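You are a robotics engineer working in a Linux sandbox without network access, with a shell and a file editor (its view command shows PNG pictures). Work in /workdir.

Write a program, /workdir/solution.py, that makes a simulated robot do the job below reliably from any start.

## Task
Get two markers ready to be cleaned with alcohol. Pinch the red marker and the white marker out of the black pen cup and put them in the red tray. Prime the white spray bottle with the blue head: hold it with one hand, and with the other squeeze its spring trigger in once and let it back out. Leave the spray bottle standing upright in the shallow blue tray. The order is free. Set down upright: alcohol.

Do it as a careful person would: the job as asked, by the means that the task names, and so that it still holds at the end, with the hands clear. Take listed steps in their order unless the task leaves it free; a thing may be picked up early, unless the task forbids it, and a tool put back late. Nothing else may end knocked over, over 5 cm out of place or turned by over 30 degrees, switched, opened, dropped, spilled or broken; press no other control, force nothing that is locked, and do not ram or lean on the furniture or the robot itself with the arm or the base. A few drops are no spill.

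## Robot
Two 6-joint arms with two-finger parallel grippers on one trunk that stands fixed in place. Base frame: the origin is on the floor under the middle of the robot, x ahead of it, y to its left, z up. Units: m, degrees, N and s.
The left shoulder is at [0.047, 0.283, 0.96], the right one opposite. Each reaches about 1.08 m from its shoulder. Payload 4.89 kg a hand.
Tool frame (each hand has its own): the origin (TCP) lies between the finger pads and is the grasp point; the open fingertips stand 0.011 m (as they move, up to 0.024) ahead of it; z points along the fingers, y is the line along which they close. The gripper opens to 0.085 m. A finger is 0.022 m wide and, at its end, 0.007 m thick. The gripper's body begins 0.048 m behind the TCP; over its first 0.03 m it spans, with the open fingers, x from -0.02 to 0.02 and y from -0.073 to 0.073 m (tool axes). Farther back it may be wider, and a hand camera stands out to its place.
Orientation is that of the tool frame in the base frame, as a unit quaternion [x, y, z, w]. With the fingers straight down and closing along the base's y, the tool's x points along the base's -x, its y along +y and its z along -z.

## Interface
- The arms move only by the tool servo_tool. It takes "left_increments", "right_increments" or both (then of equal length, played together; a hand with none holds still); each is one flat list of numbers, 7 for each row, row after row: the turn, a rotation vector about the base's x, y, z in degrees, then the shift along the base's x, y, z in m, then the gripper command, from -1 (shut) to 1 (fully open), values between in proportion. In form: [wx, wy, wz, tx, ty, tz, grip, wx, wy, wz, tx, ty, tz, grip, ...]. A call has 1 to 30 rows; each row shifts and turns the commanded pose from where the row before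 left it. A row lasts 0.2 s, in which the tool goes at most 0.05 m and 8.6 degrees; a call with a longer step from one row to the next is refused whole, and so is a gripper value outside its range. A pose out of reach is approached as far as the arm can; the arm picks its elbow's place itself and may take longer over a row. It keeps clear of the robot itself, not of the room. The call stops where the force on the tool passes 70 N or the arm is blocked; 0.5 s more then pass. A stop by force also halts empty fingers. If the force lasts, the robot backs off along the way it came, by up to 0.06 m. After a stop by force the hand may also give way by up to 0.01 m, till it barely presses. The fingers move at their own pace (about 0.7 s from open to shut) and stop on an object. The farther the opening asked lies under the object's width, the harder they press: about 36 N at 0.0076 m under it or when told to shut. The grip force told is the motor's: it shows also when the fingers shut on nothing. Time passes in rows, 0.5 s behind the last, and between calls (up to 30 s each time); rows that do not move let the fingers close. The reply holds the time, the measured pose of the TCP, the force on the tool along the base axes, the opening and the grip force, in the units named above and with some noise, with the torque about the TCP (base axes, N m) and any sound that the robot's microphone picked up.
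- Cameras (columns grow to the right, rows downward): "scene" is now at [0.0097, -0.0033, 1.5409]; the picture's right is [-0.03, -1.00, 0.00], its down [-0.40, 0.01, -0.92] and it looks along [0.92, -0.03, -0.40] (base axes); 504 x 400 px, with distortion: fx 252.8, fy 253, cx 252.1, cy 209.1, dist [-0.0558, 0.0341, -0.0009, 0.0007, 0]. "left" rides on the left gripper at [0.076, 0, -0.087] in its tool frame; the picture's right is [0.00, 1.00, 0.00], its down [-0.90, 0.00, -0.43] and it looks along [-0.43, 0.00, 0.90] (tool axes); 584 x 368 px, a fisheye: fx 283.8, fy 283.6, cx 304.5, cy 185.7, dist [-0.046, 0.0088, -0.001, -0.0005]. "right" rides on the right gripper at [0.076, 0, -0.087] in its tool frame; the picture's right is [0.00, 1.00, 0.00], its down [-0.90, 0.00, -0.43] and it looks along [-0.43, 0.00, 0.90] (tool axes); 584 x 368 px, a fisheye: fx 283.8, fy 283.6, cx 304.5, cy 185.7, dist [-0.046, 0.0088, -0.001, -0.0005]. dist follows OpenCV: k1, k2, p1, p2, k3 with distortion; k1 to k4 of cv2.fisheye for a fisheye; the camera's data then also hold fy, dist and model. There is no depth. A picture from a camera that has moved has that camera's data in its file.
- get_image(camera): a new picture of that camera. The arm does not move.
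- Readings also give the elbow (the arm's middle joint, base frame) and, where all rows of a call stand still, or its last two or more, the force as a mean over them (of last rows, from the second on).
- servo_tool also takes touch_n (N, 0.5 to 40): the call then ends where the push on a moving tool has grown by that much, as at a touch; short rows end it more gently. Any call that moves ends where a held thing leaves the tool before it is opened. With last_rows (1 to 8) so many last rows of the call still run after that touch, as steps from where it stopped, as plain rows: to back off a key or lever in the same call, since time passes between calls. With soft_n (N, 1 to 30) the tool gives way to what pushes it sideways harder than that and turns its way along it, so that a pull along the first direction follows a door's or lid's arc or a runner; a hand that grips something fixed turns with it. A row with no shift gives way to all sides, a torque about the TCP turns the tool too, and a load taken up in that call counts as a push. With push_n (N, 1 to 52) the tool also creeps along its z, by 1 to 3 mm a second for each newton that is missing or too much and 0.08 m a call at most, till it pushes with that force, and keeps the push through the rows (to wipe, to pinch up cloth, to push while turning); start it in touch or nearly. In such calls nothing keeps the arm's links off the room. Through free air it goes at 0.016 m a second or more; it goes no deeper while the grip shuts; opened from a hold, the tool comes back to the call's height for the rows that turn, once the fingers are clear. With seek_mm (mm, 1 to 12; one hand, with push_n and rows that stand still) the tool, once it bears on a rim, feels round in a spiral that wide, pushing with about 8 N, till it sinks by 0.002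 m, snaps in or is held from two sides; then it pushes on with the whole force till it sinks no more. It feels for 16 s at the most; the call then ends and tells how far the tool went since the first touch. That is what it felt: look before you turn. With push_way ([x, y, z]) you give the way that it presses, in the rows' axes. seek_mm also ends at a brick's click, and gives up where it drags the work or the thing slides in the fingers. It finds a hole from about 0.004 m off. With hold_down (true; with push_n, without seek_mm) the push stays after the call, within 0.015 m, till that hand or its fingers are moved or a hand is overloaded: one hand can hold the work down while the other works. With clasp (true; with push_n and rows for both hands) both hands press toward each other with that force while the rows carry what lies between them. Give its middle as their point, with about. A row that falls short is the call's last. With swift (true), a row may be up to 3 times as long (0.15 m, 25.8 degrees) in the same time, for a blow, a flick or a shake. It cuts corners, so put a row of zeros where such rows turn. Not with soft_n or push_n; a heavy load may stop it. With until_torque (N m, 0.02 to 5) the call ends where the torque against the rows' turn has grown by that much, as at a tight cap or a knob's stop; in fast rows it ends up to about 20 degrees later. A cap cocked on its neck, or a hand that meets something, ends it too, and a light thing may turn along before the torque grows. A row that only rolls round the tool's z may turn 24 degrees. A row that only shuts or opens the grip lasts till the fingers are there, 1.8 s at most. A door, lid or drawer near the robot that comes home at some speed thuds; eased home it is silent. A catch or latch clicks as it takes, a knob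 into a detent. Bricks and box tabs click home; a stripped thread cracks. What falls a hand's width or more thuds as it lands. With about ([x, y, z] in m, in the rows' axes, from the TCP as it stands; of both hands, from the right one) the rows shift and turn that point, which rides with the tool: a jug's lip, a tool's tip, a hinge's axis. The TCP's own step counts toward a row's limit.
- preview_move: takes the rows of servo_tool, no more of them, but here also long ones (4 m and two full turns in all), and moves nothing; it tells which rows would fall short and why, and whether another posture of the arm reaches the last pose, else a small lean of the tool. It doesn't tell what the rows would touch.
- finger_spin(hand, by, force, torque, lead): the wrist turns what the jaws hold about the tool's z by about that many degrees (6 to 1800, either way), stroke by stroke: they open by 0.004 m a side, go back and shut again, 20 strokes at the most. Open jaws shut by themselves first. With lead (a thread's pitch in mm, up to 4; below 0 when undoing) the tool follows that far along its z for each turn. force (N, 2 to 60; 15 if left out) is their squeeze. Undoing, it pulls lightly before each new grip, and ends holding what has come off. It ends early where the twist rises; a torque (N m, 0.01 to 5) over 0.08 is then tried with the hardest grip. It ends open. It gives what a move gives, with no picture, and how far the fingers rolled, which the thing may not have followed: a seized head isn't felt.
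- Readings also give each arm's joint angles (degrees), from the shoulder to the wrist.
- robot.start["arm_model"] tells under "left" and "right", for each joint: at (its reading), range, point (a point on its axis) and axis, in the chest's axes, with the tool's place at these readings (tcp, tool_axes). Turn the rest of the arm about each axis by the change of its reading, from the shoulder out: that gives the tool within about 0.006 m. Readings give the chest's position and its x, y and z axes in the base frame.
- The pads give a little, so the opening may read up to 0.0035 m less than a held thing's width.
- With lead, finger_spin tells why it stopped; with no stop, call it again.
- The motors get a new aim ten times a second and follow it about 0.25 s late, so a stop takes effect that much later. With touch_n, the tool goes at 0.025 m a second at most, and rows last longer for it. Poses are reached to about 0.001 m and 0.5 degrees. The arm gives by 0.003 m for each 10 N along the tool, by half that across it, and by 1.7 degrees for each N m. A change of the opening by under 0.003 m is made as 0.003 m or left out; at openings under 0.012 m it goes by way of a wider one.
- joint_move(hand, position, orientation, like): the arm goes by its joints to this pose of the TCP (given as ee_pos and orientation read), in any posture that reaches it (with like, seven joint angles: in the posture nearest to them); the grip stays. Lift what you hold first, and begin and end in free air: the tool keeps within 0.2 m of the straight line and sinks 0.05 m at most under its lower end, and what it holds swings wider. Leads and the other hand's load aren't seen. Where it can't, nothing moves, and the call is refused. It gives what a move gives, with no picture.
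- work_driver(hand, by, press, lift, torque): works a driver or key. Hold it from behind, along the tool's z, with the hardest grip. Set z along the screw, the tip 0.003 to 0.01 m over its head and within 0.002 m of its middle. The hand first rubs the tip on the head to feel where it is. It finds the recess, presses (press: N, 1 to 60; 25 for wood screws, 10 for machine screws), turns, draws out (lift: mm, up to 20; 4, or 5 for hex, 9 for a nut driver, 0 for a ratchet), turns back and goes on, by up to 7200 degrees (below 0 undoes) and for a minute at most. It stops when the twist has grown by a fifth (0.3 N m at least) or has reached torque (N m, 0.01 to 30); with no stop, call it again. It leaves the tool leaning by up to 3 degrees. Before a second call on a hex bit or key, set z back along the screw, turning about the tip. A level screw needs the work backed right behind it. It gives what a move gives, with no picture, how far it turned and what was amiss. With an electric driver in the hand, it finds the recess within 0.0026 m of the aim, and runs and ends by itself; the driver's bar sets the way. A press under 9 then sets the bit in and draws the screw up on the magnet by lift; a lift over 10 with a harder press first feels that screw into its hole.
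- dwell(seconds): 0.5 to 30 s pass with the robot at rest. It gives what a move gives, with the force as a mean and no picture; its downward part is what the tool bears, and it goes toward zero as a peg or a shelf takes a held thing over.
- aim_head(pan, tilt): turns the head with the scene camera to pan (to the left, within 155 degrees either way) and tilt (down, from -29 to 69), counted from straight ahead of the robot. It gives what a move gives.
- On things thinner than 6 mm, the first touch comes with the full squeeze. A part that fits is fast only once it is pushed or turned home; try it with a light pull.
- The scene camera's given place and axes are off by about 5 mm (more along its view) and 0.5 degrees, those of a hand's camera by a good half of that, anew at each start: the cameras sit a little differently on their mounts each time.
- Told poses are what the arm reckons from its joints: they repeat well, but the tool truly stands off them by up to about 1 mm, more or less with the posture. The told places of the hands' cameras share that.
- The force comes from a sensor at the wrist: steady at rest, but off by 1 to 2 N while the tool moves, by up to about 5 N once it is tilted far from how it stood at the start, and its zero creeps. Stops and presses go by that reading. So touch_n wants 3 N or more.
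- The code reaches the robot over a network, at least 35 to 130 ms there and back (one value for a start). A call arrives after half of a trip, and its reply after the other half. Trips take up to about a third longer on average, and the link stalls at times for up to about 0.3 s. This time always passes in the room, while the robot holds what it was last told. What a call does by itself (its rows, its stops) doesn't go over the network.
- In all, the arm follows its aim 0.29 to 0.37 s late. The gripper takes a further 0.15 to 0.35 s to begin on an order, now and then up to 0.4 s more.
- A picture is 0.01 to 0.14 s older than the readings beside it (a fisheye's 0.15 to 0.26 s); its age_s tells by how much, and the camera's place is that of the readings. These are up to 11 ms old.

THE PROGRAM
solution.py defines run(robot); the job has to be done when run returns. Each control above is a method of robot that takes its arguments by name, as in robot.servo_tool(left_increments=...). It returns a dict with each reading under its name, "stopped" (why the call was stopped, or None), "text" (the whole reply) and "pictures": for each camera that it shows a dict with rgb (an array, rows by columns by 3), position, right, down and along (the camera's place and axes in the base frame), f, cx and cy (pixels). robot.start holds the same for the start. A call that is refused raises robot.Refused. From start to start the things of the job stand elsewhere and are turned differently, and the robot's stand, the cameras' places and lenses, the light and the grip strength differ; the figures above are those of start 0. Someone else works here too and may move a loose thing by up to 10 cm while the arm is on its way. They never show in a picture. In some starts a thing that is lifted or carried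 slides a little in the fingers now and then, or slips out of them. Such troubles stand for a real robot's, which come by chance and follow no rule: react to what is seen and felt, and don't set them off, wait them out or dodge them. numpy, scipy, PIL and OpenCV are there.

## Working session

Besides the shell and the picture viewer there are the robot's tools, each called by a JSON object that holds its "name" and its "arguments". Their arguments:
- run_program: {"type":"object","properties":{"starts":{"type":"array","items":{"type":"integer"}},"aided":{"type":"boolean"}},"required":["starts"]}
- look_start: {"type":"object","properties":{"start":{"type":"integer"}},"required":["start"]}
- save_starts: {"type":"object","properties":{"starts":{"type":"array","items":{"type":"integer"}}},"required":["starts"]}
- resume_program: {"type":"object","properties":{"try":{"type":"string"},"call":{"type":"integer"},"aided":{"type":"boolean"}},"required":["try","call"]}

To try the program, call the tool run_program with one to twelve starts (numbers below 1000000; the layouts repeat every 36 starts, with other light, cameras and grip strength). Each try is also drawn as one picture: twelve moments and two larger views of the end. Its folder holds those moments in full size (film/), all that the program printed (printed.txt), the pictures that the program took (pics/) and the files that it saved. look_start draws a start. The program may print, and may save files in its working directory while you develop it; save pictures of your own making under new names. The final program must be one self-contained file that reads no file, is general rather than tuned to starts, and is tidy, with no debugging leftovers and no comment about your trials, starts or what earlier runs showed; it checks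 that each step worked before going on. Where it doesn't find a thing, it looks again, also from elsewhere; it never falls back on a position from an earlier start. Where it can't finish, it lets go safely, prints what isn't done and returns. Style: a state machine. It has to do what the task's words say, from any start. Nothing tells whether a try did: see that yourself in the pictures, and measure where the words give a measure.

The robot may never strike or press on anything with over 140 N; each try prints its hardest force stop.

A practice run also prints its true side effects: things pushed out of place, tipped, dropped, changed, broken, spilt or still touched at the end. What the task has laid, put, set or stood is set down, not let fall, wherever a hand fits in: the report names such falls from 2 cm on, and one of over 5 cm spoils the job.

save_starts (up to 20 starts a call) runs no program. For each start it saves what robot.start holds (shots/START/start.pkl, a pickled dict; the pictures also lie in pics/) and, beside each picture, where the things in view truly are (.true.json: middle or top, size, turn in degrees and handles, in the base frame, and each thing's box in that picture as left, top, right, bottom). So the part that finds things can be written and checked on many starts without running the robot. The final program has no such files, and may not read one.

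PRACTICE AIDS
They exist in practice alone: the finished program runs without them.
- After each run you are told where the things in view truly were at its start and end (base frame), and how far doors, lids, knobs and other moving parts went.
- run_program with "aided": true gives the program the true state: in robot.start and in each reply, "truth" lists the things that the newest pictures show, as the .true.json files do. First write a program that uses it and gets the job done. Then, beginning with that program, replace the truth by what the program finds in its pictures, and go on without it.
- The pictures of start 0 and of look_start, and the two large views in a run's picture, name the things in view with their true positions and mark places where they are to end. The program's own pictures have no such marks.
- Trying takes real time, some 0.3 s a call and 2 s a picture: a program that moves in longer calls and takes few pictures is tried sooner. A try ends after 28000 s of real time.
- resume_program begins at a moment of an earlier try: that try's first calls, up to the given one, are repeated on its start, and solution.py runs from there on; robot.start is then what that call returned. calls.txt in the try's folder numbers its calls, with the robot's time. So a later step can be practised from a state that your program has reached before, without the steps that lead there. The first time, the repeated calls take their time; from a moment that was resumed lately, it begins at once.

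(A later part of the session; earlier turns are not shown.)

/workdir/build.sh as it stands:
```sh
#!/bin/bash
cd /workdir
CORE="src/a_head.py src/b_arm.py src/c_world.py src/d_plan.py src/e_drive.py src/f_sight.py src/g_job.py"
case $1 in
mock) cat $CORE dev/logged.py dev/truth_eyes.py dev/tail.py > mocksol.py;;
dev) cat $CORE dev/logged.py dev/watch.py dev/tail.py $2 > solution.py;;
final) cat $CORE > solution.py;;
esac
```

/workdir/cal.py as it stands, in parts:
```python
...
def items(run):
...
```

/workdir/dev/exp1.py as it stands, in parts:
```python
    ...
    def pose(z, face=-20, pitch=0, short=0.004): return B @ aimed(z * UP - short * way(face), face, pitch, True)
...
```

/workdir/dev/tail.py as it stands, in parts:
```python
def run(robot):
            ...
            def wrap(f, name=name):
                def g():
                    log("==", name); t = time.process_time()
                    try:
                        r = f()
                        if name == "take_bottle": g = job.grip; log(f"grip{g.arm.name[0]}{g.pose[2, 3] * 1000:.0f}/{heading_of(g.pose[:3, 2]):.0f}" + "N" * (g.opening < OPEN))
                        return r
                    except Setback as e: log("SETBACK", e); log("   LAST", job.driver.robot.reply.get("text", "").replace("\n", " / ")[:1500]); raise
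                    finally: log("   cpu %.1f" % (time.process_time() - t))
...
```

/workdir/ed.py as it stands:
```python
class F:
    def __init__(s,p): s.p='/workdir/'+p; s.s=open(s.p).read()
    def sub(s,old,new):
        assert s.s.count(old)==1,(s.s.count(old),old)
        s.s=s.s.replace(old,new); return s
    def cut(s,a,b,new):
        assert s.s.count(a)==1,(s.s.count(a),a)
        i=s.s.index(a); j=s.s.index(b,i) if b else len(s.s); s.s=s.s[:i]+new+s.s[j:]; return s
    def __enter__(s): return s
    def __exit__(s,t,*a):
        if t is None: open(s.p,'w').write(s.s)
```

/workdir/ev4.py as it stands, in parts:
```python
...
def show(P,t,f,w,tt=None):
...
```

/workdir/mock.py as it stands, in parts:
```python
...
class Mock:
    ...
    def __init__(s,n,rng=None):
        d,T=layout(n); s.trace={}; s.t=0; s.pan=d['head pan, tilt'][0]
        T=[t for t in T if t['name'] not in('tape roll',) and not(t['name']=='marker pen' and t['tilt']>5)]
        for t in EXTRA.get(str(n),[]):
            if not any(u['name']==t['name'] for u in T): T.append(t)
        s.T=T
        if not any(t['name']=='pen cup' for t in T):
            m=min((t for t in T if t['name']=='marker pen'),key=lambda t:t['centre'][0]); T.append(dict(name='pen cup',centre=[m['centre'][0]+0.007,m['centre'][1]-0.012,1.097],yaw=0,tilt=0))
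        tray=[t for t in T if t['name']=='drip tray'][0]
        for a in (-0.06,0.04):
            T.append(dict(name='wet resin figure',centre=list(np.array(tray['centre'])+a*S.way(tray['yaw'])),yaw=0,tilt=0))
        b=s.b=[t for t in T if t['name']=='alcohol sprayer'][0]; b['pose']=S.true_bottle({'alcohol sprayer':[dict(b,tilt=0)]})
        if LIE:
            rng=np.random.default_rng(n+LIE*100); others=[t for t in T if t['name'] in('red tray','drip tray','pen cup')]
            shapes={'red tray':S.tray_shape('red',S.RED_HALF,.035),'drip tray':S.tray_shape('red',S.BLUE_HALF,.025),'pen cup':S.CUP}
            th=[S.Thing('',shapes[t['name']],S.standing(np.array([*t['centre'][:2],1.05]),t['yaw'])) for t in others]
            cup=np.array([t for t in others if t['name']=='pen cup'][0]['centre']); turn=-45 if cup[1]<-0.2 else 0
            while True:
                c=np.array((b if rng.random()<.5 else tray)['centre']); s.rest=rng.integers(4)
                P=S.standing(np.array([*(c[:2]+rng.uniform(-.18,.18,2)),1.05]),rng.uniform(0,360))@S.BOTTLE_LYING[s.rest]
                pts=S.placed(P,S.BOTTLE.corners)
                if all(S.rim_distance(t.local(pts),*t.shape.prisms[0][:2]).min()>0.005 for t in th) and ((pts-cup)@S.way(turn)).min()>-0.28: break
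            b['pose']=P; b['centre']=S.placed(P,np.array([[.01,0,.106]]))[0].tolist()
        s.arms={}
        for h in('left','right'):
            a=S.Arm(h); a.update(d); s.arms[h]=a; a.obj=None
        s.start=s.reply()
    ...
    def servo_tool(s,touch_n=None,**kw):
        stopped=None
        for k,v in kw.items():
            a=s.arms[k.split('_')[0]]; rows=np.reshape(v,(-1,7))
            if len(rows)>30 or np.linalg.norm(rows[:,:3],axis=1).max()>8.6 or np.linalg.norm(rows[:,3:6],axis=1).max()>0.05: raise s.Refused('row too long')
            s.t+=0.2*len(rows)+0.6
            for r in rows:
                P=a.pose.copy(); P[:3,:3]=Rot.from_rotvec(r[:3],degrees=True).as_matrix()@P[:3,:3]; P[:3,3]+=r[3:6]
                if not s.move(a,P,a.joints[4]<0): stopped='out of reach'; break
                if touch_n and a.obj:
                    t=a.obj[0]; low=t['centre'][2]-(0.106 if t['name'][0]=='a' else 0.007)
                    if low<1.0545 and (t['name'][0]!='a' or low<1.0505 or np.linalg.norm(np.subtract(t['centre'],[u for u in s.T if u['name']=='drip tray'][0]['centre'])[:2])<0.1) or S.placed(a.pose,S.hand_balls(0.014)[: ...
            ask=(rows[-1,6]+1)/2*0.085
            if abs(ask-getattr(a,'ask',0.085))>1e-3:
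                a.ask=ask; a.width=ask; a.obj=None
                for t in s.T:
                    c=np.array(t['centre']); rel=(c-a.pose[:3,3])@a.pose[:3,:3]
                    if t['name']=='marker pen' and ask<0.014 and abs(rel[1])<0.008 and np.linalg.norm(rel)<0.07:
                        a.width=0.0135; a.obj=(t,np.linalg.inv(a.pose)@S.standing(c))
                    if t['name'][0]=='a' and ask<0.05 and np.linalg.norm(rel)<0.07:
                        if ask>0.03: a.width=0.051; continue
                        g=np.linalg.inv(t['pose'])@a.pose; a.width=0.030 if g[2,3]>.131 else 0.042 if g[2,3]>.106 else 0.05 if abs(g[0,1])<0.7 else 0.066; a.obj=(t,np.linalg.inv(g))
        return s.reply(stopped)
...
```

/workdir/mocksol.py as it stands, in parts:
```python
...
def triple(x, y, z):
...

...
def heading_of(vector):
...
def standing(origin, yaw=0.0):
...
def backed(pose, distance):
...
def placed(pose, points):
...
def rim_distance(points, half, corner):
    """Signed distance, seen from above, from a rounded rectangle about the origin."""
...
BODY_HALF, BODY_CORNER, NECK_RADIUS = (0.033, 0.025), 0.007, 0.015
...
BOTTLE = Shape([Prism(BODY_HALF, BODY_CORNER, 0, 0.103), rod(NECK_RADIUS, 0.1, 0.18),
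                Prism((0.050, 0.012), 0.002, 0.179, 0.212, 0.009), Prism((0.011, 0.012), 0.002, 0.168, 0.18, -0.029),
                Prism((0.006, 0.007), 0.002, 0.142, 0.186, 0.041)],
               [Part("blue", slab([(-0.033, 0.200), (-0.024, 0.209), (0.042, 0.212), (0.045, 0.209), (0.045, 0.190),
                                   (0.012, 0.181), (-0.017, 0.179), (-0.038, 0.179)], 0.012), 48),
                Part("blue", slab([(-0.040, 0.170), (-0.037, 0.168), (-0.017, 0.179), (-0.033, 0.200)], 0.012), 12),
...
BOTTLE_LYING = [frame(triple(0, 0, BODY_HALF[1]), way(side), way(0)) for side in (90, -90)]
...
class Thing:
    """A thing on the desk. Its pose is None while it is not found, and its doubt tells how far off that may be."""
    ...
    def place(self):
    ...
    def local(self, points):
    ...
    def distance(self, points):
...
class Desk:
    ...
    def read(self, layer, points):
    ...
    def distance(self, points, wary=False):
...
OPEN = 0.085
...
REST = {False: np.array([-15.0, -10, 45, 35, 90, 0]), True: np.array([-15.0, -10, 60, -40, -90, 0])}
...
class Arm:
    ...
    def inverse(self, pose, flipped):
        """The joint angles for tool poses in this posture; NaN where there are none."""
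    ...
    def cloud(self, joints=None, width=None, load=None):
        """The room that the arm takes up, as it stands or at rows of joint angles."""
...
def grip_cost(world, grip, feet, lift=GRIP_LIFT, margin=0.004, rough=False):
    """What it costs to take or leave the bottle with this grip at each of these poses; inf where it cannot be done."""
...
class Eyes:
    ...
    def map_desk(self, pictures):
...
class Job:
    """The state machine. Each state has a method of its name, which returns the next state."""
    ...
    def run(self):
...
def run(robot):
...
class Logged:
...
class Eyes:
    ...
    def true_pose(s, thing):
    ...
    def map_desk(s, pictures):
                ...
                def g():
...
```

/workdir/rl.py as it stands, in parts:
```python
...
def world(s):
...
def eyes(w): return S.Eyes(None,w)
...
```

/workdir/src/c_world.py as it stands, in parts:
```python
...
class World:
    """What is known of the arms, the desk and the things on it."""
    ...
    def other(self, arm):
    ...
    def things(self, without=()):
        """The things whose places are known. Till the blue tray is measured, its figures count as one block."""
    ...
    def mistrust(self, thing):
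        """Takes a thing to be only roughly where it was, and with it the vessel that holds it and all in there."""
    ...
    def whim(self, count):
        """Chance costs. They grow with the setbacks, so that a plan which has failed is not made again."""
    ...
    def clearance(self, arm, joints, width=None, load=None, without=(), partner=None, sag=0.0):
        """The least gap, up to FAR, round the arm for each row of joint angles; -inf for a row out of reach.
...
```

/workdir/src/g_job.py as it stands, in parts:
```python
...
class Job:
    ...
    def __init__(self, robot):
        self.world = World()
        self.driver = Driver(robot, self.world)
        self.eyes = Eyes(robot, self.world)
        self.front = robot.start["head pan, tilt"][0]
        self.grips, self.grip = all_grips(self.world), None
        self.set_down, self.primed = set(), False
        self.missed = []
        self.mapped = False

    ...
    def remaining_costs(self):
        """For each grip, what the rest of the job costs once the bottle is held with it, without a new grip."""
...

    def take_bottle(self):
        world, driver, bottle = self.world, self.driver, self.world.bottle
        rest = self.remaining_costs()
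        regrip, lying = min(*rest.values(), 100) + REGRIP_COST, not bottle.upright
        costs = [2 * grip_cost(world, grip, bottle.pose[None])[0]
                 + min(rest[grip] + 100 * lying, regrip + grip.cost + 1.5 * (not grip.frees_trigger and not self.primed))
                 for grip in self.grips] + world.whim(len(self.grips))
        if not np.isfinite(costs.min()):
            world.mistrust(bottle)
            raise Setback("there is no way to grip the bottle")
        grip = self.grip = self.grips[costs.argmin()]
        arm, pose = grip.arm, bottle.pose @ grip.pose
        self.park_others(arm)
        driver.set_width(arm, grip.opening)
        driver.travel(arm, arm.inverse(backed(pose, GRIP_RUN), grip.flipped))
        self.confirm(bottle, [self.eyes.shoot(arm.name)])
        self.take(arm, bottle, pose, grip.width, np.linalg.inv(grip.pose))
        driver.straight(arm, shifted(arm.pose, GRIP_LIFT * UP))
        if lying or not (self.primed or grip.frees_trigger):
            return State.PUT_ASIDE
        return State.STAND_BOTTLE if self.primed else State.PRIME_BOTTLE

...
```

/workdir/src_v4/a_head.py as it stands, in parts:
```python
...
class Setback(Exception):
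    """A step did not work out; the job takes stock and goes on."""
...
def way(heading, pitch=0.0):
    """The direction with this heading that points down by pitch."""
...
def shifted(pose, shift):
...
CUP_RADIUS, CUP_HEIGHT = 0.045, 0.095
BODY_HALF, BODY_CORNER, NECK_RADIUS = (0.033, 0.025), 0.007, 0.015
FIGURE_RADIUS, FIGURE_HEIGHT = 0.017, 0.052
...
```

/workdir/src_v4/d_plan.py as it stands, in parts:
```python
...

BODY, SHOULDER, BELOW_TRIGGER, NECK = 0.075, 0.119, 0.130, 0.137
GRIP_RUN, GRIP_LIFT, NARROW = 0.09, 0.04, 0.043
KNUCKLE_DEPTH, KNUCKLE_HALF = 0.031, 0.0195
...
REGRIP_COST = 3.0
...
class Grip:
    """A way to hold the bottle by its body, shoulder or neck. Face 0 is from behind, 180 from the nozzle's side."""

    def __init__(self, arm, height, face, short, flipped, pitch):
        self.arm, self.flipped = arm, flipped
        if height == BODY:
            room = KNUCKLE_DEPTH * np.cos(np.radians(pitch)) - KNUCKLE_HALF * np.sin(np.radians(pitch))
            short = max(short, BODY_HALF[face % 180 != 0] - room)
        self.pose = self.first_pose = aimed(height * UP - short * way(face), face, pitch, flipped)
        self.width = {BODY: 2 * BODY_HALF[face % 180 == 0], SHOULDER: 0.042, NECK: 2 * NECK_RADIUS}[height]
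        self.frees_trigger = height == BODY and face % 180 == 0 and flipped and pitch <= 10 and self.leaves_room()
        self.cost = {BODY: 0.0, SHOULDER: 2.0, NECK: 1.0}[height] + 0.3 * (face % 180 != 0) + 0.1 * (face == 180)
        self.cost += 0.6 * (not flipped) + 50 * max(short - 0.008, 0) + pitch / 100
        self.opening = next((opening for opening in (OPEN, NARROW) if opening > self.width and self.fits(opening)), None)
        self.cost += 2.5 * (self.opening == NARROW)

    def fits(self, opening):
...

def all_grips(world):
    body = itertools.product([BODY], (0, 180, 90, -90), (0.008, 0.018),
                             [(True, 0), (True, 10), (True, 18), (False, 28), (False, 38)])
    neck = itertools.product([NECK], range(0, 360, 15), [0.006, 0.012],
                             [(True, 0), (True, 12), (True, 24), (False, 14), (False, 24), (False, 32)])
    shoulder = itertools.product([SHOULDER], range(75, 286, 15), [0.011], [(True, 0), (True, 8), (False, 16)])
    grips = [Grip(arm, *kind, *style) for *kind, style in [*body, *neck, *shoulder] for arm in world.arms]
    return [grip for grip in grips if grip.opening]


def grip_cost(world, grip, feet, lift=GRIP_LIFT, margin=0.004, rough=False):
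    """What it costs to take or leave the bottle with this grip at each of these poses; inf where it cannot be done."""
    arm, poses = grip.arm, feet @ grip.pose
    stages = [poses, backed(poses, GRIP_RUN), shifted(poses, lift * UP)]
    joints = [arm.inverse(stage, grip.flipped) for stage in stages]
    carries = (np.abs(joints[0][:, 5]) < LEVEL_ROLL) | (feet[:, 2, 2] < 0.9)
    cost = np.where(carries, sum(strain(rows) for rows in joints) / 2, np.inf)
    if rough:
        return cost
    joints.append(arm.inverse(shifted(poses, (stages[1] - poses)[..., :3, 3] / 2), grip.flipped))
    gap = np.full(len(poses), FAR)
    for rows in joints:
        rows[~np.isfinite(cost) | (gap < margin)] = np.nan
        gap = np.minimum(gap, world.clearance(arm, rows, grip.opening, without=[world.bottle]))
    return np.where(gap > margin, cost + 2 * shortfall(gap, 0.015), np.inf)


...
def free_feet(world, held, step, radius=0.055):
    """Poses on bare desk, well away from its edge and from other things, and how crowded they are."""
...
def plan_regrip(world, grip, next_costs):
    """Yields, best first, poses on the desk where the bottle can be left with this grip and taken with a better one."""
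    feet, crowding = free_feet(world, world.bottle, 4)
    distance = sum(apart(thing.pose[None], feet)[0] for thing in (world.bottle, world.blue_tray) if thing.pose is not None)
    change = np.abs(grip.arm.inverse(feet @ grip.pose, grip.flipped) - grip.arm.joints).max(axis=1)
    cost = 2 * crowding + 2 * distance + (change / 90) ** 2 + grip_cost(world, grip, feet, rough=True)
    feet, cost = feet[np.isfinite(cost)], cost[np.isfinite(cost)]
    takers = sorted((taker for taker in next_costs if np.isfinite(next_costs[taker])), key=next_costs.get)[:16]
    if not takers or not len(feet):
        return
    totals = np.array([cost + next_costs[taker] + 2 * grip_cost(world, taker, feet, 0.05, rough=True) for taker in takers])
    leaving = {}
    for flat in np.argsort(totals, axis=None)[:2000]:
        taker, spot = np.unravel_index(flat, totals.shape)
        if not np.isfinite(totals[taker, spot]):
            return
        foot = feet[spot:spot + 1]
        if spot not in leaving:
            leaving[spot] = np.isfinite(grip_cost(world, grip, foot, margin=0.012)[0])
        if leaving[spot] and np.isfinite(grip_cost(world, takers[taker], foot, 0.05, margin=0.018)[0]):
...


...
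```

```bash
cd /workdir && cat > cov.py <<'EOF'
"""how many toppled bottles have a grip"""
import mock, numpy as np, io, contextlib, sys, itertools, collections
S=mock.S
def world_of(n):
    m=mock.Mock(n); job=S.Job(S.Logged(m)); job.driver.robot.world=job.world; job.eyes.job=job; w=job.world
    with contextlib.redirect_stdout(io.StringIO()):
        job.eyes.map_desk([])
        for t in w.fixtures:
            t.pose,t.doubt=job.eyes.true_pose(t),0.0
        w.figures=[S.Thing("figure",S.FIGURE,S.standing(np.array([*t["centre"][:2],1.054]))) for t in job.driver.robot.seen["wet resin figure"]]
    return job
def poses(job,rng,k):
    w=job.world; a,b=w.bottle.place.copy(),w.blue_tray.place.copy(); out=[]
    while len(out)<k:
        c=a+(b-a)*max(rng.uniform(-.5,1),0)+S.triple(*rng.normal(0,.04,2),0); c[2]=1.05
        P=S.standing(c,rng.uniform(0,360))@S.BOTTLE_LYING[rng.choice(4,p=[.35,.35,.15,.15])]; pts=S.placed(P,S.BOTTLE.corners)
        if all(S.rim_distance(t.local(pts),*t.shape.prisms[0][:2]).min()>0.002 for t in w.vessels) and w.desk.read(w.desk.beyond,pts).max()<0: out.append(P)
    return np.array(out)
if __name__=='__main__':
    tot=collections.Counter(); bad=[]
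    for n in range(0,36,2):
        job=world_of(n); w=job.world; P=poses(job,np.random.default_rng(n),25)
        C=np.array([S.grip_cost(w,g,P) for g in job.grips]); Cr=np.array([S.grip_cost(w,g,P,rough=True) for g in job.grips])
        kind=np.array([(round(g.pose[2,3],2),g.pose[2,2]>0.01) for g in job.grips])
        for i in range(len(P)):
            ok=np.isfinite(C[:,i]); body=kind[:,0]<.09; up=kind[:,1]>0
            k='body' if (ok&body&~up).any() else 'fetchbody' if (ok&body).any() else 'neck' if (ok&~up).any() else 'fetchneck' if ok.any() else 'blocked' if np.isfinite(Cr[:,i]).any() else 'far'
            tot[k]+=1
            if k in('blocked','far'): bad.append((n,k,S.placed(P[i],np.array([[0,0,.075]]))[0,:2].round(2).tolist(),int(S.heading_of(P[i][:3,2])),P[i][2,:2].round().tolist()))
    print(tot,len(job.grips)); print(*bad[::max(1,len(bad)//14)],sep='\n')
EOF
export OMP_NUM_THREADS=1; time python3 cov.py
```

```text
Counter({'blocked': 165, 'body': 164, 'far': 65, 'neck': 56}) 404
(0, 'blocked', [0.76, -0.13], 5, [1.0, 0.0])
(2, 'blocked', [0.95, 0.13], 36, [0.0, 1.0])
(4, 'blocked', [0.93, 0.28], 63, [0.0, -1.0])
(6, 'blocked', [0.83, -0.15], -40, [0.0, -1.0])
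(8, 'blocked', [0.86, -0.07], 20, [0.0, 1.0])
(10, 'far', [0.99, -0.13], 9, [0.0, 1.0])
(14, 'blocked', [0.81, -0.02], 41, [1.0, 0.0])
(18, 'blocked', [0.78, -0.07], 14, [0.0, 1.0])
(20, 'blocked', [0.98, -0.16], 117, [0.0, -1.0])
(22, 'far', [0.98, -0.01], -16, [0.0, 1.0])
(24, 'blocked', [0.99, 0.04], 55, [0.0, -1.0])
(26, 'far', [1.04, -0.06], 53, [1.0, 0.0])
(28, 'blocked', [1.05, -0.18], -74, [0.0, 1.0])
(30, 'blocked', [0.98, -0.19], 131, [0.0, 1.0])
(34, 'far', [0.98, -0.21], 3, [1.0, 0.0])
real	1m4.545s
user	1m4.178s
sys	0m0.139s
```

```bash
cd /workdir && cat > e3.py <<'EOF'
from ed import F
with F('src/d_plan.py') as f:
    f.sub('''    """A way to hold the bottle by its body, shoulder or neck. Face 0 is from behind, 180 from the nozzle's side."""

    def __init__(self, arm, height, face, short, flipped, pitch):
        self.arm, self.flipped = arm, flipped
''','''    """A way to hold the bottle by its body, shoulder or neck. Face 0 is from behind, 180 from the nozzle's side.

    A hand that leans toward the foot cannot stand the bottle; it only fetches one that lies too far off.
    """

    def __init__(self, arm, height, face, short, flipped, pitch):
        self.arm, self.flipped, self.fetches = arm, flipped, pitch < (0 if flipped else 14)
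''')
    f.sub("KNUCKLE_HALF * np.sin(np.radians(pitch))","KNUCKLE_HALF * np.sin(np.radians(abs(pitch)))")
    f.sub("and flipped and pitch <= 10 and","and flipped and 0 <= pitch <= 10 and")
    f.sub("+ pitch / 100\n","+ abs(pitch) / 100\n")
    f.cut("def all_grips(world):","def grip_cost",'''def all_grips(world):
    fetching = [(True, -15), (True, -30), (True, -45), (False, 0), (False, -15), (False, -30)]
    body = itertools.product([BODY], (0, 180, 90, -90), (0.008, 0.018),
                             [(True, 0), (True, 10), (True, 18), (False, 28), (False, 38), *fetching])
    neck = itertools.product([NECK], range(0, 360, 15), [0.006, 0.012],
                             [(True, 0), (True, 12), (True, 24), (False, 14), (False, 24), (False, 32), *fetching])
    shoulder = itertools.product([SHOULDER], range(75, 286, 15), [0.011], [(True, 0), (True, 8), (False, 16)])
    grips = [Grip(arm, *kind, *style) for *kind, style in [*body, *neck, *shoulder] for arm in world.arms]
    return [grip for grip in grips if grip.opening]


''')
EOF
python3 e3.py; ./build.sh mock; sed -i 's/g.pose\[2,2\]>0.01/g.fetches/' cov.py; export OMP_NUM_THREADS=1; time python3 cov.py
```

```text
Counter({'body': 164, 'fetchbody': 117, 'blocked': 106, 'neck': 31, 'far': 25, 'fetchneck': 7}) 788
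(2, 'blocked', [0.94, 0.06], 33, [0.0, -1.0])
(2, 'blocked', [0.98, 0.06], 37, [0.0, 1.0])
(4, 'far', [1.08, 0.12], 22, [0.0, 1.0])
(4, 'blocked', [1.04, 0.03], 92, [-1.0, 0.0])
(10, 'blocked', [0.98, -0.09], 128, [0.0, 1.0])
(10, 'blocked', [1.02, -0.15], 50, [-1.0, 0.0])
(20, 'far', [1.11, -0.15], -39, [0.0, -1.0])
(20, 'blocked', [1.0, -0.25], -88, [0.0, 1.0])
(22, 'blocked', [1.03, 0.08], 92, [0.0, 1.0])
(24, 'blocked', [0.97, -0.03], 51, [1.0, 0.0])
(26, 'blocked', [0.91, -0.11], -172, [0.0, 1.0])
(28, 'far', [1.08, -0.09], 26, [-1.0, 0.0])
(28, 'blocked', [1.01, -0.25], -85, [1.0, 0.0])
(30, 'far', [1.15, -0.18], -21, [1.0, 0.0])
(30, 'far', [1.1, -0.23], -30, [-1.0, 0.0])
real	1m54.650s
user	1m54.512s
sys	0m0.097s
```

```bash
cd /workdir && cat > e4.py <<'EOF'
from ed import F
with F('src/d_plan.py') as f:
    f.sub("BODY, SHOULDER, BELOW_TRIGGER, NECK = 0.075, 0.119, 0.130, 0.137","FOOT, BODY, SHOULDER, BELOW_TRIGGER, NECK = 0.014, 0.075, 0.119, 0.130, 0.137")
    f.sub("{BODY: 2 * BODY_HALF[face % 180 == 0], SHOULDER: 0.042, NECK: 2 * NECK_RADIUS}[height]","{SHOULDER: 0.042, NECK: 2 * NECK_RADIUS}.get(height, 2 * BODY_HALF[face % 180 == 0])")
    f.sub("{BODY: 0.0, SHOULDER: 2.0, NECK: 1.0}[height]","{FOOT: 0.5, BODY: 0.0, SHOULDER: 2.0, NECK: 1.0}[height]")
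    f.sub("""    body = itertools.product([BODY]""","""    foot = itertools.product([FOOT], (0, 180, 90, -90), (0.008, 0.014), [(True, -45), (True, -60), (True, -72)])
    body = itertools.product([BODY]""")
    f.sub("[*body, *neck, *shoulder]","[*foot, *body, *neck, *shoulder]")
EOF
python3 e4.py; ./build.sh mock; export OMP_NUM_THREADS=1; time python3 cov.py; python3 - <<'EOF'
import mock,collections; S=mock.S
G=S.all_grips(S.World()); print(collections.Counter((round(g.pose[2,3],3),g.fetches,g.opening) for g in G))
print(sorted({(round(S.heading_of(g.pose[:3,2])),round(float(g.pose[2,2]),2),round(float(abs(g.pose[:2,3]).max()),3)) for g in G if g.pose[2,3]<.02}))
print(sorted(tuple(mock.Mock(n).b['centre'][:2]) for n in range(36))[::3])
EOF
```

```text
Counter({'body': 164, 'fetchbody': 122, 'blocked': 119, 'neck': 30, 'far': 8, 'fetchneck': 7}) 836
(2, 'blocked', [0.92, -0.03], -80, [0.0, 1.0])
(2, 'blocked', [0.95, 0.05], 55, [0.0, -1.0])
(4, 'blocked', [1.05, 0.03], -23, [0.0, -1.0])
(10, 'blocked', [1.04, -0.2], -58, [1.0, 0.0])
(10, 'blocked', [0.99, -0.13], 9, [0.0, 1.0])
(10, 'blocked', [1.09, -0.09], 34, [0.0, -1.0])
(20, 'blocked', [0.93, -0.12], -172, [0.0, -1.0])
(22, 'blocked', [0.98, -0.1], -90, [1.0, 0.0])
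(24, 'blocked', [0.89, -0.17], -64, [1.0, 0.0])
(24, 'blocked', [0.99, -0.13], -6, [-1.0, 0.0])
(26, 'blocked', [1.02, -0.07], 25, [0.0, 1.0])
(28, 'blocked', [1.07, -0.12], 42, [1.0, 0.0])
(30, 'blocked', [1.0, -0.08], 140, [0.0, -1.0])
(30, 'blocked', [1.05, -0.12], 87, [0.0, -1.0])
(34, 'blocked', [0.92, -0.0], 92, [1.0, 0.0])
Counter({(np.float64(0.137), False, 0.085): 180, (np.float64(0.137), True, 0.085): 180, (np.float64(0.137), True, 0.043): 108, (np.float64(0.075), True, 0.085): 96, (np.float64(0.137), False, 0.043): 80, (np.float64(0.075), False, 0.085): 78, (np.float64(0.119), False, 0.085): 66, (np.float64(0.014), True, 0.085): 48})
[(-90, 0.71, 0.008), (-90, 0.71, 0.014), (-90, 0.87, 0.008), (-90, 0.87, 0.014), (-90, 0.95, 0.008), (-90, 0.95, 0.014), (0, 0.71, 0.008), (0, 0.71, 0.014), (0, 0.87, 0.008), (0, 0.87, 0.014), (0, 0.95, 0.008), (0, 0.95, 0.014), (90, 0.71, 0.008), (90, 0.71, 0.014), (90, 0.87, 0.008), (90, 0.87, 0.014), (90, 0.95, 0.008), (90, 0.95, 0.014), (180, 0.71, 0.008), (180, 0.71, 0.014), (180, 0.87, 0.008), (180, 0.87, 0.014), (180, 0.95, 0.008), (180, 0.95, 0.014)]
[(0.42, -0.461), (0.676, -0.159), (0.724, -0.047), (0.78, -0.178), (0.812, -0.146), (0.854, -0.179), (0.89, -0.069), (0.92, -0.061), (0.944, 0.038), (0.989, 0.047), (0.995, -0.18), (1.02, -0.145)]
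real	1m51.598s
user	1m51.495s
sys	0m0.072s
```

```bash
cd /workdir && cat > cov2.py <<'EOF'
from cov import *
for n in (2,10,24,30):
    job=world_of(n); w=job.world; P=poses(job,np.random.default_rng(n),25)
    C=np.array([S.grip_cost(w,g,P) for g in job.grips]); Cr=np.array([S.grip_cost(w,g,P,rough=True) for g in job.grips])
    for i in np.flatnonzero(~np.isfinite(C).any(0))[:7]:
        best=[]
        for j in np.flatnonzero(np.isfinite(Cr[:,i])):
            g=job.grips[j]; T=P[i]@g.pose; worst=(9,)
            for st in (T,S.backed(T,S.GRIP_RUN)):
                q=g.arm.inverse(st,g.flipped); c,r,l=g.arm.body(q,g.opening)
                for name,d in [('desk',w.desk.distance(c)-r-.01*(r>.045)),('wary',w.desk.distance(c,r>.015)-r-.01*(r>.045))]+[(t.name,t.distance(c)-r) for t in w.things([w.bottle])]:
                    if d.min()<worst[0]-1e-6: worst=(round(float(d.min()),3),name,int(d.argmin()-l),float(r[d.argmin()]))
            best.append((worst,round(float(g.pose[2,3]),3),round(float(g.pose[2,2]),2)))
        print(n,S.placed(P[i],np.array([[0,0,.075]]))[0,:2].round(2),int(S.heading_of(P[i][:3,2])),P[i][2,:2].round(),sorted(best)[::-1][:2])
EOF
export OMP_NUM_THREADS=1; time python3 cov2.py | cut -c1-200
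```

```text
2 [ 0.92 -0.03] -80 [0. 1.] [((0.002, 'desk', 0, 0.004), 0.137, -0.0), ((0.001, 'wary', 20, 0.004), 0.137, 0.26)]
2 [0.95 0.01] -54 [ 0. -1.] [((-0.047, 'wary', 43, 0.011), 0.137, 0.5), ((-0.047, 'wary', 43, 0.011), 0.137, 0.5)]
2 [ 0.92 -0.02] -49 [ 0. -1.] [((-0.032, 'desk', 31, 0.011), 0.137, 0.5), ((-0.041, 'pen cup', 57, 0.044), 0.014, 0.95)]
2 [0.95 0.13] 36 [0. 1.] [((-0.032, 'wary', 46, 0.02), 0.137, 0.5), ((-0.047, 'wary', 43, 0.011), 0.014, 0.95)]
2 [0.97 0.03] 7 [1. 0.] [((-0.042, 'pen cup', 57, 0.044), 0.075, 0.5), ((-0.044, 'desk', 42, 0.011), 0.014, 0.71)]
2 [0.95 0.07] 4 [0. 1.] [((0.001, 'pen cup', 44, 0.011), 0.014, 0.95), ((0.001, 'pen cup', 44, 0.011), 0.014, 0.95)]
2 [0.98 0.04] 23 [0. 1.] [((-0.047, 'wary', 43, 0.011), 0.014, 0.95), ((-0.047, 'wary', 43, 0.011), 0.014, 0.95)]
10 [ 1.02 -0.19] -10 [ 0. -1.] [((-0.047, 'wary', 43, 0.011), 0.075, 0.71), ((-0.047, 'wary', 43, 0.011), 0.075, 0.71)]
10 [ 1.04 -0.2 ] -58 [1. 0.] [((-0.03, 'desk', 43, 0.011), 0.137, 0.26), ((-0.03, 'desk', 43, 0.011), 0.137, 0.26)]
10 [ 1.   -0.13] 83 [1. 0.] [((-0.034, 'wary', 42, 0.011), 0.119, -0.0), ((-0.036, 'blue tray', 57, 0.044), 0.137, 0.5)]
10 [ 1.01 -0.1 ] 69 [0. 1.] [((-0.047, 'wary', 42, 0.011), 0.075, 0.71), ((-0.047, 'wary', 42, 0.011), 0.075, 0.71)]
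10 [ 0.99 -0.12] 62 [0. 1.] [((-0.047, 'wary', 42, 0.011), 0.137, 0.71), ((-0.047, 'wary', 42, 0.011), 0.137, 0.71)]
10 [ 0.98 -0.29] -104 [1. 0.] [((-0.003, 'wary', 43, 0.011), 0.137, -0.0), ((-0.015, 'wary', 31, 0.011), 0.119, -0.0)]
10 [ 1.   -0.06] 83 [ 0. -1.] [((-0.017, 'desk', 5, 0.004), 0.137, -0.0), ((-0.024, 'pen cup', -4, 0.047), 0.137, -0.24)]
24 [ 0.89 -0.17] -64 [1. 0.] [((-0.003, 'wary', 43, 0.011), 0.137, -0.0), ((-0.005, 'desk', 5, 0.004), 0.119, -0.0)]
24 [ 0.95 -0.1 ] -70 [ 0. -1.] [((-0.028, 'wary', 33, 0.011), 0.119, -0.14), ((-0.028, 'desk', 31, 0.011), 0.119, -0.0)]
24 [0.91 0.  ] 63 [ 0. -1.] [((-0.0, 'wary', 25, 0.004), 0.137, 0.5), ((-0.0, 'wary', 25, 0.004), 0.137, 0.5)]
24 [0.87 0.07] 67 [0. 1.] [((-0.015, 'pen cup', 50, 0.02), 0.137, 0.5), ((-0.016, 'pen cup', 50, 0.02), 0.137, 0.5)]
24 [ 0.95 -0.01] 95 [0. 1.] [((-0.03, 'desk', 32, 0.011), 0.137, -0.21), ((-0.047, 'wary', 42, 0.011), 0.137, 0.71)]
24 [ 0.95 -0.2 ] -75 [0. 1.] [((0.002, 'desk', 0, 0.004), 0.137, -0.0), ((0.001, 'wary', 20, 0.004), 0.137, 0.26)]
24 [ 0.97 -0.03] 51 [1. 0.] [((-0.038, 'wary', 42, 0.011), 0.075, 0.26), ((-0.038, 'wary', 42, 0.011), 0.075, 0.26)]
30 [ 1.01 -0.23] -146 [1. 0.] [((-0.027, 'desk', 43, 0.011), 0.137, -0.41), ((-0.027, 'desk', 43, 0.011), 0.137, -0.41)]
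30 [ 1.   -0.08] 140 [ 0. -1.] [((0.001, 'wary', 5, 0.004), 0.137, -0.24), ((0.0, 'desk', 5, 0.004), 0.137, -0.41)]
30 [ 1.05 -0.15] -12 [ 0. -1.] [((-0.047, 'wary', 43, 0.011), 0.014, 0.95), ((-0.047, 'wary', 43, 0.011), 0.014, 0.95)]
30 [ 1.05 -0.05] 84 [0. 1.] [((-0.085, 'wary', -4, 0.047), 0.119, -0.28), ((-0.086, 'desk', -4, 0.047), 0.137, -0.24)]
30 [ 1.02 -0.12] 106 [0. 1.] [((-0.047, 'wary', 42, 0.011), 0.137, 0.5), ((-0.047, 'wary', 42, 0.011), 0.137, 0.26)]
30 [ 1.19 -0.15] -5 [0. 1.] []
30 [ 1.15 -0.18] -21 [1. 0.] []
real	0m25.823s
user	0m25.774s
sys	0m0.042s
```

```bash
cd /workdir && cat > e5.py <<'EOF'
from ed import F
with F('src/d_plan.py') as f:
    f.cut('''    A hand that leans toward the foot''','''        if height == BODY:''','''    Some cannot stand the bottle; they serve to fetch one that lies too far off.
    """

    def __init__(self, arm, height, face, short, flipped, pitch, camera_up=None):
        self.arm, self.flipped, self.fetches = arm, flipped, camera_up is not None
''')
    f.sub("face, pitch, flipped)","face, pitch, camera_up if self.fetches else flipped)")
    f.sub("and flipped and 0 <= pitch <= 10 and","and flipped and pitch <= 10 and")
    f.cut("def all_grips(world):","def grip_cost",'''def usable_grips(world, *tables):
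    rows = [row for table in tables for row in itertools.product(*table)]
    return [grip for *kind, style in rows for arm in world.arms if (grip := Grip(arm, *kind, *style)).opening]


def standing_grips(world):
    body = [BODY], FACES, (0.008, 0.018), [(True, 0), (True, 10), (True, 18), (False, 28), (False, 38)]
    neck = ([NECK], range(0, 360, 15), [0.006, 0.012],
            [(True, 0), (True, 12), (True, 24), (False, 14), (False, 24), (False, 32)])
    shoulder = [SHOULDER], range(75, 286, 15), [0.011], [(True, 0), (True, 8), (False, 16)]
    return usable_grips(world, body, neck, shoulder)


def fetching_grips(world):
    from_above = list(itertools.product([False], range(-45, 46, 15), (False, True)))
    from_the_end = list(itertools.product((False, True), (-45, -60, -72), (False, True)))
    return usable_grips(world, ([BODY], FACES, [0.008], from_above), ([FOOT], FACES, [0.010], from_the_end),
                        ([NECK], range(0, 360, 15), [0.009], from_above))


''')
    f.sub("GRIP_RUN, GRIP_LIFT, NARROW =","FACES = (0, 180, 90, -90)\nGRIP_RUN, GRIP_LIFT, NARROW =")
with F('src/g_job.py') as f:
    f.sub("all_grips(self.world)","standing_grips(self.world)")
EOF
python3 e5.py; ./build.sh mock; sed -i 's/job.eyes.job=job; w=job.world/job.eyes.job=job; w=job.world; job.grips+=S.fetching_grips(w)/' cov.py; export OMP_NUM_THREADS=1; time python3 cov.py
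```

```text
Counter({'fetchbody': 195, 'body': 164, 'blocked': 62, 'neck': 20, 'far': 5, 'fetchneck': 4}) 852
(2, 'blocked', [0.95, 0.01], -54, [0.0, -1.0])
(4, 'blocked', [1.08, 0.12], 22, [0.0, 1.0])
(4, 'blocked', [0.98, 0.15], -67, [1.0, 0.0])
(4, 'blocked', [1.04, 0.03], 92, [-1.0, 0.0])
(10, 'blocked', [1.0, -0.06], 83, [0.0, -1.0])
(10, 'blocked', [1.04, -0.26], -115, [0.0, -1.0])
(20, 'blocked', [1.11, -0.15], -39, [0.0, -1.0])
(20, 'blocked', [1.05, -0.07], 86, [0.0, -1.0])
(22, 'blocked', [1.0, -0.05], -111, [0.0, -1.0])
(22, 'blocked', [1.03, 0.08], 92, [0.0, 1.0])
(24, 'blocked', [0.97, -0.23], -78, [0.0, -1.0])
(26, 'blocked', [0.93, -0.11], 102, [0.0, -1.0])
(28, 'blocked', [1.0, -0.19], -55, [0.0, 1.0])
(28, 'blocked', [1.05, -0.18], -74, [0.0, 1.0])
(30, 'blocked', [1.02, -0.12], 106, [0.0, 1.0])
(30, 'blocked', [1.05, -0.12], 87, [0.0, -1.0])
(30, 'blocked', [1.14, -0.16], 7, [0.0, -1.0])
real	2m6.578s
user	2m6.440s
sys	0m0.104s
```

```bash
cd /workdir && cat > e6.py <<'EOF'
from ed import F
with F('src/d_plan.py') as f:
    f.cut("def fetching_grips(world):","def grip_cost",'''def fetching_grips(world):
    body = [BODY], FACES, [0.008], itertools.product([False], range(-45, 46, 15), (False, True))
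    foot = [FOOT], FACES, [0.010], itertools.product((False, True), (-45, -60, -72), (False, True))
    return usable_grips(world, body, foot)


''')
    f.sub("{FOOT: 0.5, BODY: 0.0,","{FOOT: 1.0, BODY: 0.0,")
    f.sub("self.cost += 2.5 * (self.opening == NARROW)","self.cost += 2.5 * (self.opening == NARROW) + REGRIP_COST * self.fetches")
    f.sub('''can be left with this grip and taken with a better one."""
    feet, crowding = free_feet(world, world.bottle, 4)
''','''can be left with this grip and taken with a better one."""
    if grip.fetches:
        rest = max(BOTTLE_LYING, key=lambda pose: pose[2, :3] @ world.bottle.pose[2, :3])
        middles, crowding = free_feet(world, world.bottle, 4, BOTTLE_HALF + 0.01)
        feet = middles @ shifted(rest, -BOTTLE_HALF * way(0))
        next_costs = {taker: taker.cost for taker in next_costs if (rest @ taker.pose)[2, 2] < -0.7}
    else:
        feet, crowding = free_feet(world, world.bottle, 4)
''')
with F('src/a_head.py') as f:
    f.sub("BODY_HALF, BODY_CORNER, NECK_RADIUS = (0.033, 0.025), 0.007, 0.015","BOTTLE_HALF, BODY_HALF, BODY_CORNER, NECK_RADIUS = 0.106, (0.033, 0.025), 0.007, 0.015")
with F('src/g_job.py') as f:
    f.cut("    def take_bottle(self):","        arm, pose = grip.arm, bottle.pose @ grip.pose",'''    def take_bottle(self):
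        world, driver, bottle = self.world, self.driver, self.world.bottle
        if lying := not bottle.upright:
            after = {grip: grip.cost + 4 * (grip.width < 2 * BODY_HALF[1]) for grip in self.grips + fetching_grips(world)}
        else:
            after = self.remaining_costs()
            regrip = min(*after.values(), 100) + REGRIP_COST
            after = {grip: min(cost, regrip + grip.cost + 1.5 * (not grip.frees_trigger and not self.primed))
                     for grip, cost in after.items()}
        costs = [2 * grip_cost(world, grip, bottle.pose[None])[0] + after[grip] for grip in after] + world.whim(len(after))
        if not np.isfinite(costs.min()):
            world.mistrust(bottle)
            raise Setback("there is no way to grip the bottle")
        grip = self.grip = list(after)[costs.argmin()]
''')
with F('dev/tail.py') as f:
    f.sub('''+ "N" * (g.opening < OPEN))''','''+ "N" * (g.opening < OPEN) + "F" * g.fetches)''')
with F('mock.py') as f:
    f.sub("rng.uniform(-.18,.18,2)","rng.uniform(-.09,.09,2)")
    f.sub("if t['name'][0]=='a' and ask<0.05 and np.linalg.norm(rel)<0.07:","if t['name'][0]=='a' and ask<0.05 and np.linalg.norm(rel)<0.1:")
EOF
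python3 e6.py; ./build.sh mock; grep -n "if touch_n and a.obj" -A3 mock.py | cut -c1-700; cat > lie.sh <<'EOF'
export OMP_NUM_THREADS=1 LIE=${1:-1}; (python3 mock.py $(seq 0 17) > m1.txt & python3 mock.py $(seq 18 35) > m2.txt; wait); bash show.sh | sed -E 's/(take_ recov ){3,}/NOGRIP* /; s/(put_a recov ){3,}/NOPUT* /' | cut -c1-200
EOF
bash lie.sh
```

```text
72:                if touch_n and a.obj:
73-                    t=a.obj[0]; low=t['centre'][2]-(0.106 if t['name'][0]=='a' else 0.007)
74-                    if low<1.0545 and (t['name'][0]!='a' or low<1.0505 or np.linalg.norm(np.subtract(t['centre'],[u for u in s.T if u['name']=='drip tray'][0]['centre'])[:2])<0.1) or S.placed(a.pose,S.hand_balls(0.014)[:30,:3])[:,2].min()-0.004<1.0545: stopped='touch'; break
75-            ask=(rows[-1,6]+1)/2*0.085
0 1 10s robot 278s take_ put_a recov TP stand finis [gripr75/90, SETBACK there is no clear way for the right arm, SURVEY: there is no clear way for the right arm, gripr75/180, OK, a:h0.11,e-0.16]
1 3 13s robot 368s take_ put_a take_ put_a TP stand finis [gripr14/0F, gripr75/0, gripl75/0, OK, a:h0.15,e-0.09]
2 2 12s robot 352s take_ put_a take_ put_a TP stand finis [gripr75/180F, gripr75/180, gripr75/180, OK, a:h0.12,e-0.14]
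3 0 19s robot 403s take_ put_a take_ put_a TP stand put_a take_ stand finis [gripl75/-90F, gripr75/-90, gripr75/0, gripr137/-45, OK, a:h0.11,e-0.23]
4 2 19s robot 401s NOGRIP* take_ finis [SETBACK there is no way to gri
5 3 17s robot 368s take_ put_a TP stand put_a take_ stand finis [gripl137/45, gripr75/180, gripr75/-90, OK, a:h0.11,e-0.26]
6 0 23s robot 371s take_ put_a TP stand put_a take_ stand finis [gripl75/-90, gripl75/180, gripr75/-90, OK, a:h0.11,e-0.11]
7 1 12s robot 336s take_ put_a take_ put_a TP stand finis [gripr75/90F, gripl75/90, gripr75/180, OK, a:h0.10,e-0.14]
8 2 10s robot 285s take_ put_a TP stand finis [gripr75/180, gripr75/180, OK, a:h0.09,e-0.14]
9 3 19s robot 411s take_ put_a take_ put_a TP stand put_a take_ stand finis [gripr75/0F, gripr75/0, gripr75/0, gripr75/-90, OK, a:h0.11,e-0.15]
10 2 21s robot 387s NOGRIP* take_ finis [SETBACK there is no way to gr
11 2 11s robot 331s take_ NOPUT* put_a finis put_a put_a [gripl14/180
12 3 10s robot 297s take_ put_a TP stand finis [gripr75/0, gripr75/0, OK, a:h0.17,e-0.14]
13 3 11s robot 281s take_ put_a TP stand finis [gripr137/0, gripr75/0, OK, a:h0.07,e-0.12]
14 1 10s robot 265s take_ put_a TP stand finis [gripl75/90, gripr75/180, OK, a:h0.09,e-0.06]
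15 2 18s robot 409s take_ put_a take_ put_a TP stand put_a take_ stand finis [gripr75/180F, gripr75/180, gripr75/180, gripr75/-90, OK, a:h0.11,e-0.14]
16 3 10s robot 287s take_ NOPUT* put_a finis put_a put_a [gripl75/0F,
17 0 11s robot 325s take_ put_a take_ put_a TP stand finis [gripr75/-90F, gripl75/-90, gripr75/0, OK, a:h0.10,e-0.18]
18 3 19s robot 366s take_ put_a TP stand put_a take_ stand finis [gripr75/0, gripr75/0, gripr137/-45, OK, a:h0.07,e-0.17]
19 2 9s robot 287s take_ put_a TP stand finis [gripr75/180, gripr75/180, OK, a:h0.11,e-0.21]
20 2 11s robot 280s take_ put_a TP stand finis [gripr75/180, gripr75/180, OK, a:h0.09,e-0.14]
21 0 9s robot 270s take_ put_a TP stand finis [gripr75/-90, gripr75/180, OK, a:h0.11,e-0.22]
22 0 9s robot 272s take_ put_a TP stand finis [gripl75/-90, gripr75/0, OK, a:h0.09,e-0.30]
23 3 22s robot 373s NOGRIP* take_ finis [SETBACK there is no way to gr
24 0 15s robot 376s take_ put_a take_ put_a take_ put_a TP stand finis [gripr75/-90F, gripr75/-90F, gripr75/-90, gripr75/0, OK, a:h0.11,e-0.09]
25 2 49s robot 398s take_ put_a take_ put_a recov put_a recov put_a TP stand finis [gripr75/180F, gripr75/180, SETBACK there is no way to carry the spray bottle, PUT_ASIDE: there is no way to carry th
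26 0 22s robot 426s NOGRIP* take_ finis [SETBACK there is no way to gr
27 2 22s robot 384s NOGRIP* take_ finis [SETBACK there is no way to gr
28 0 10s robot 279s take_ put_a TP stand finis [gripr119/-75, gripr75/0, OK, a:h0.11,e-0.23]
29 0 12s robot 334s take_ put_a take_ put_a TP stand finis [gripl75/-90F, gripr75/-90, gripr75/0, OK, a:h0.10,e-0.19]
30 1 21s robot 411s NOGRIP* take_ finis [SETBACK there is no way to gr
31 3 12s robot 348s take_ put_a take_ put_a TP stand finis [gripr14/0F, gripr75/0, gripr75/0, OK, a:h0.12,e-0.09]
32 0 9s robot 279s take_ put_a TP stand finis [gripr75/-90, gripr75/0, OK, a:h0.07,e-0.25]
33 2 16s robot 131s take_ put_a recov recov recov recov recov recov recov recov recov recov recov recov recov recov finis [gripr75/180, SETBACK there is no clear way for the right arm, SURVEY: there i
34 0 17s robot 351s take_ put_a TP stand put_a take_ stand finis [gripr75/-90, gripr75/180, gripr75/90, OK, a:h0.11,e-0.22]
35 1 20s robot 426s NOGRIP* take_ finis [SETBACK there is no way to gr
```

```bash
cd /workdir && export OMP_NUM_THREADS=1; LIE=1 python3 mock.py -v 33 | grep -v "cpu\|LAST\|view" | awk '/take_bottle/{f=1} f' | cut -c1-190 | head -48
```

```text
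== take_bottle
  [39] servo_tool t=87.6 [('r', 15)] L[0.3372, 0.3556, 1.4577] 0.0853/0 R[0.9402, -0.1699, 1.2049] 0.0853/0 
  [40] servo_tool t=89.2 [('r', 5)] L[0.3372, 0.3556, 1.4577] 0.0853/0 R[0.9402, -0.1698, 1.1799] 0.0853/0 
  [41] get_image right
  [42] servo_tool t=93.8 [('r', 20)] L[0.3372, 0.3556, 1.4577] 0.0853/0 R[0.9869, -0.1462, 1.1067] 0.0853/0 
  [43] servo_tool t=95.8 [('r', 7)] L[0.3372, 0.3556, 1.4577] 0.0853/0 R[0.9869, -0.1462, 1.1067] 0.05/35 
  [44] servo_tool t=97.8 [('r', 7)] L[0.3372, 0.3556, 1.4577] 0.0853/0 R[0.9869, -0.1462, 1.1467] 0.05/35 
        alcohol s [0.9589, -0.1604, 1.1374] y26.782647156853173 t87.60000000000001  | HOLD [0, 0, 0] F[0, 0, 0]
gripr75/180
== put_aside
  [45] servo_tool t=103.2 [('l', 24)] L[0.8679, 0.0448, 1.2891] 0.0853/0 R[0.9869, -0.1462, 1.1467] 0.05/35 
        HOLD [0, 0, 0] F[0, 0, 0]
  [46] get_image left
  [47] get_image right
  [48] servo_tool t=108.6 [('l', 24)] L[0.3371, 0.3555, 1.4576] 0.0853/0 R[0.9869, -0.1462, 1.1467] 0.05/35 
        HOLD [0, 0, 0] F[0, 0, 0]
  [49] servo_tool t=110.8 [('r', 8)] L[0.3371, 0.3555, 1.4576] 0.0853/0 R[0.9322, -0.1217, 1.1706] 0.05/35 
        alcohol s [0.9041, -0.1359, 1.1614] y25.793389386934425 t87.5308966114401  | HOLD [0, 0, 0] F[0, 0, 0]
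  [50] servo_tool t=114.8 [('r', 17)] L[0.3371, 0.3555, 1.4576] 0.0853/0 R[0.8645, -0.0916, 1.1677] 0.05/35 
        alcohol s [0.8556, -0.119, 1.1832] y103.41907054480636 t45.298484074957244  | HOLD [0, 0, 0] F[0, 0, 0]
  [51] servo_tool t=118.6 [('r', 16)] L[0.3371, 0.3555, 1.4576] 0.0853/0 R[0.8054, -0.0655, 1.165] 0.05/35 
        alcohol s [0.8129, -0.0729, 1.196] y135.00000000000006 t1.4787793334710982e-06  | HOLD [0, 0, 0] F[0, 0, 0]
  [52] servo_tool t=120.6 [('r', 7)] L[0.3371, 0.3555, 1.4576] 0.0853/0 R[0.8055, -0.0654, 1.137] 0.05/35 
        alcohol s [0.813, -0.0729, 1.168] y134.99999999999997 t1.4787793334710982e-06  | HOLD [0, 0, 0] F[0, 0, 0]
  [53] servo_tool t=124.2 [('r', 15)] L[0.3371, 0.3555, 1.4576] 0.0853/0 R[0.8055, -0.0655, 1.1254] 0.05/35 touch
        alcohol s [0.8129, -0.0729, 1.1564] y134.99999999999997 t1.4787793334710982e-06  | HOLD [0, 0, 0] F[0, 0, 0]
  [54] servo_tool t=125.8 [('r', 5)] L[0.3371, 0.3555, 1.4576] 0.0853/0 R[0.8055, -0.0655, 1.1261] 0.05/35 
        alcohol s [0.8129, -0.0729, 1.1571] y134.99999999999997 t1.4787793334710982e-06  | HOLD [0, 0, 0] F[0, 0, 0]
  [55] servo_tool t=127.8 [('r', 7)] L[0.3371, 0.3555, 1.4576] 0.0853/0 R[0.8055, -0.0655, 1.1261] 0.085/0 
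  [56] servo_tool t=131.0 [('r', 13)] L[0.3371, 0.3555, 1.4576] 0.0853/0 R[0.7553, -0.0153, 1.1815] 0.085/0 
== survey
SETBACK there is no clear way for the right arm
SURVEY: there is no clear way for the right arm
== recover
== survey
SETBACK there is no clear way for the right arm
SURVEY: there is no clear way for the right arm
== recover
== survey
SETBACK there is no clear way for the right arm
SURVEY: there is no clear way for the right arm
== recover
== survey
SETBACK there is no clear way for the right arm
SURVEY: there is no clear way for the right arm
== recover
== survey
SETBACK there is no clear way for the right arm
```

```bash
cd /workdir && cat > dbg.py <<'EOF'
import mock, sys, io, contextlib, pickle, numpy as np
S=mock.S; np.set_printoptions(precision=3,suppress=True,linewidth=200)
class Stop(Exception): pass
def until(n, text):
    """runs the mock till a setback with this text; returns the job"""
    m=mock.Mock(n); box={}; J=S.Job.__init__
    def init(s,r): J(s,r); box['job']=s
    S.Job.__init__=init; I=S.Setback.__init__
    def sb(s,msg):
        if text in msg: raise Stop
        I(s,msg)
    S.Setback.__init__=sb
    try:
        with contextlib.redirect_stdout(io.StringIO()): S.run(m)
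    except Stop: pass
    finally: S.Setback.__init__=I; S.Job.__init__=J
    return box['job']
def nearest(w,arm,q,load=None):
    c,r,l=arm.body(np.atleast_2d(q),arm.width,load); o=w.other(arm)
    L=[('desk',w.desk.distance(c,r>.015)-r-.01*(r>.045))]+[(t.name,t.distance(c)-r) for t in w.things([arm.held])+[w.trunk]]+[('arm',(o.cloud().distance(c[0])-r)[None])]
    n,d=min(L,key=lambda p:p[1].min()); return n,round(float(d.min()),3),int(d.argmin()-l)
EOF
cat > d1.py <<'EOF'
from dbg import *
for n in (33,0):
    job=until(n,'no clear way'); w=job.world; a=w.arms[1]
    print(a.joints,w.clearance(a,a.joints),nearest(w,a,a.joints),[(t.name,t.place,t.doubt) for t in w.things()][:4])
    for rise in (0.025,.08,.13,.19,.25):
        q=a.inverse(S.shifted(a.pose,rise*S.UP),a.flipped); 
        if np.isnan(q[0]): print(rise,'unreach'); continue
        print(rise,q,w.clearance(a,np.linspace(a.joints,q,6)),w.clearance(a,np.linspace(q,S.REST[a.flipped],14)))
EOF
LIE=1 python3 d1.py
```

```text
[ 34.   40.9  45.4 100.  140.7  72.5] [0.041] ('trunk', 0.041, -27) [('spray bottle', array([ 0.82 , -0.08 ,  1.051]), 0.005), ('red tray', array([1.006, 0.425, 1.05 ]), 0.0), ('pen cup', array([0.81, 0.13, 1.05]), 0.0), ('blue tray', array([ 0.693, -0.291,  1.05 ]), 0.0)]
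0.025 [ 33.992  41.344  40.933  96.01  140.67   72.466] [0.041 0.041 0.041 0.041 0.041 0.039] [ 0.039 -0.012 -0.     0.05   0.06   0.06   0.06   0.06   0.06   0.06   0.06   0.06   0.058  0.049]
0.08 [ 33.992  44.306  27.467  85.506 140.67   72.466] [0.041 0.041 0.033 0.03  0.031 0.033] [0.033 0.    0.032 0.06  0.06  0.06  0.06  0.06  0.06  0.06  0.06  0.06  0.058 0.049]
0.13 unreach
0.19 unreach
0.25 unreach
[ 39.   50.3  19.1  53.  150.7 108.6] [0.025] ('trunk', 0.025, -27) [('spray bottle', array([ 0.74 , -0.08 ,  1.051]), 0.005), ('red tray', array([0.914, 0.451, 1.05 ]), 0.0), ('pen cup', array([0.81, 0.13, 1.05]), 0.0), ('blue tray', array([ 0.688, -0.376,  1.05 ]), 0.0)]
0.025 unreach
0.08 unreach
0.13 unreach
0.19 unreach
0.25 unreach
```

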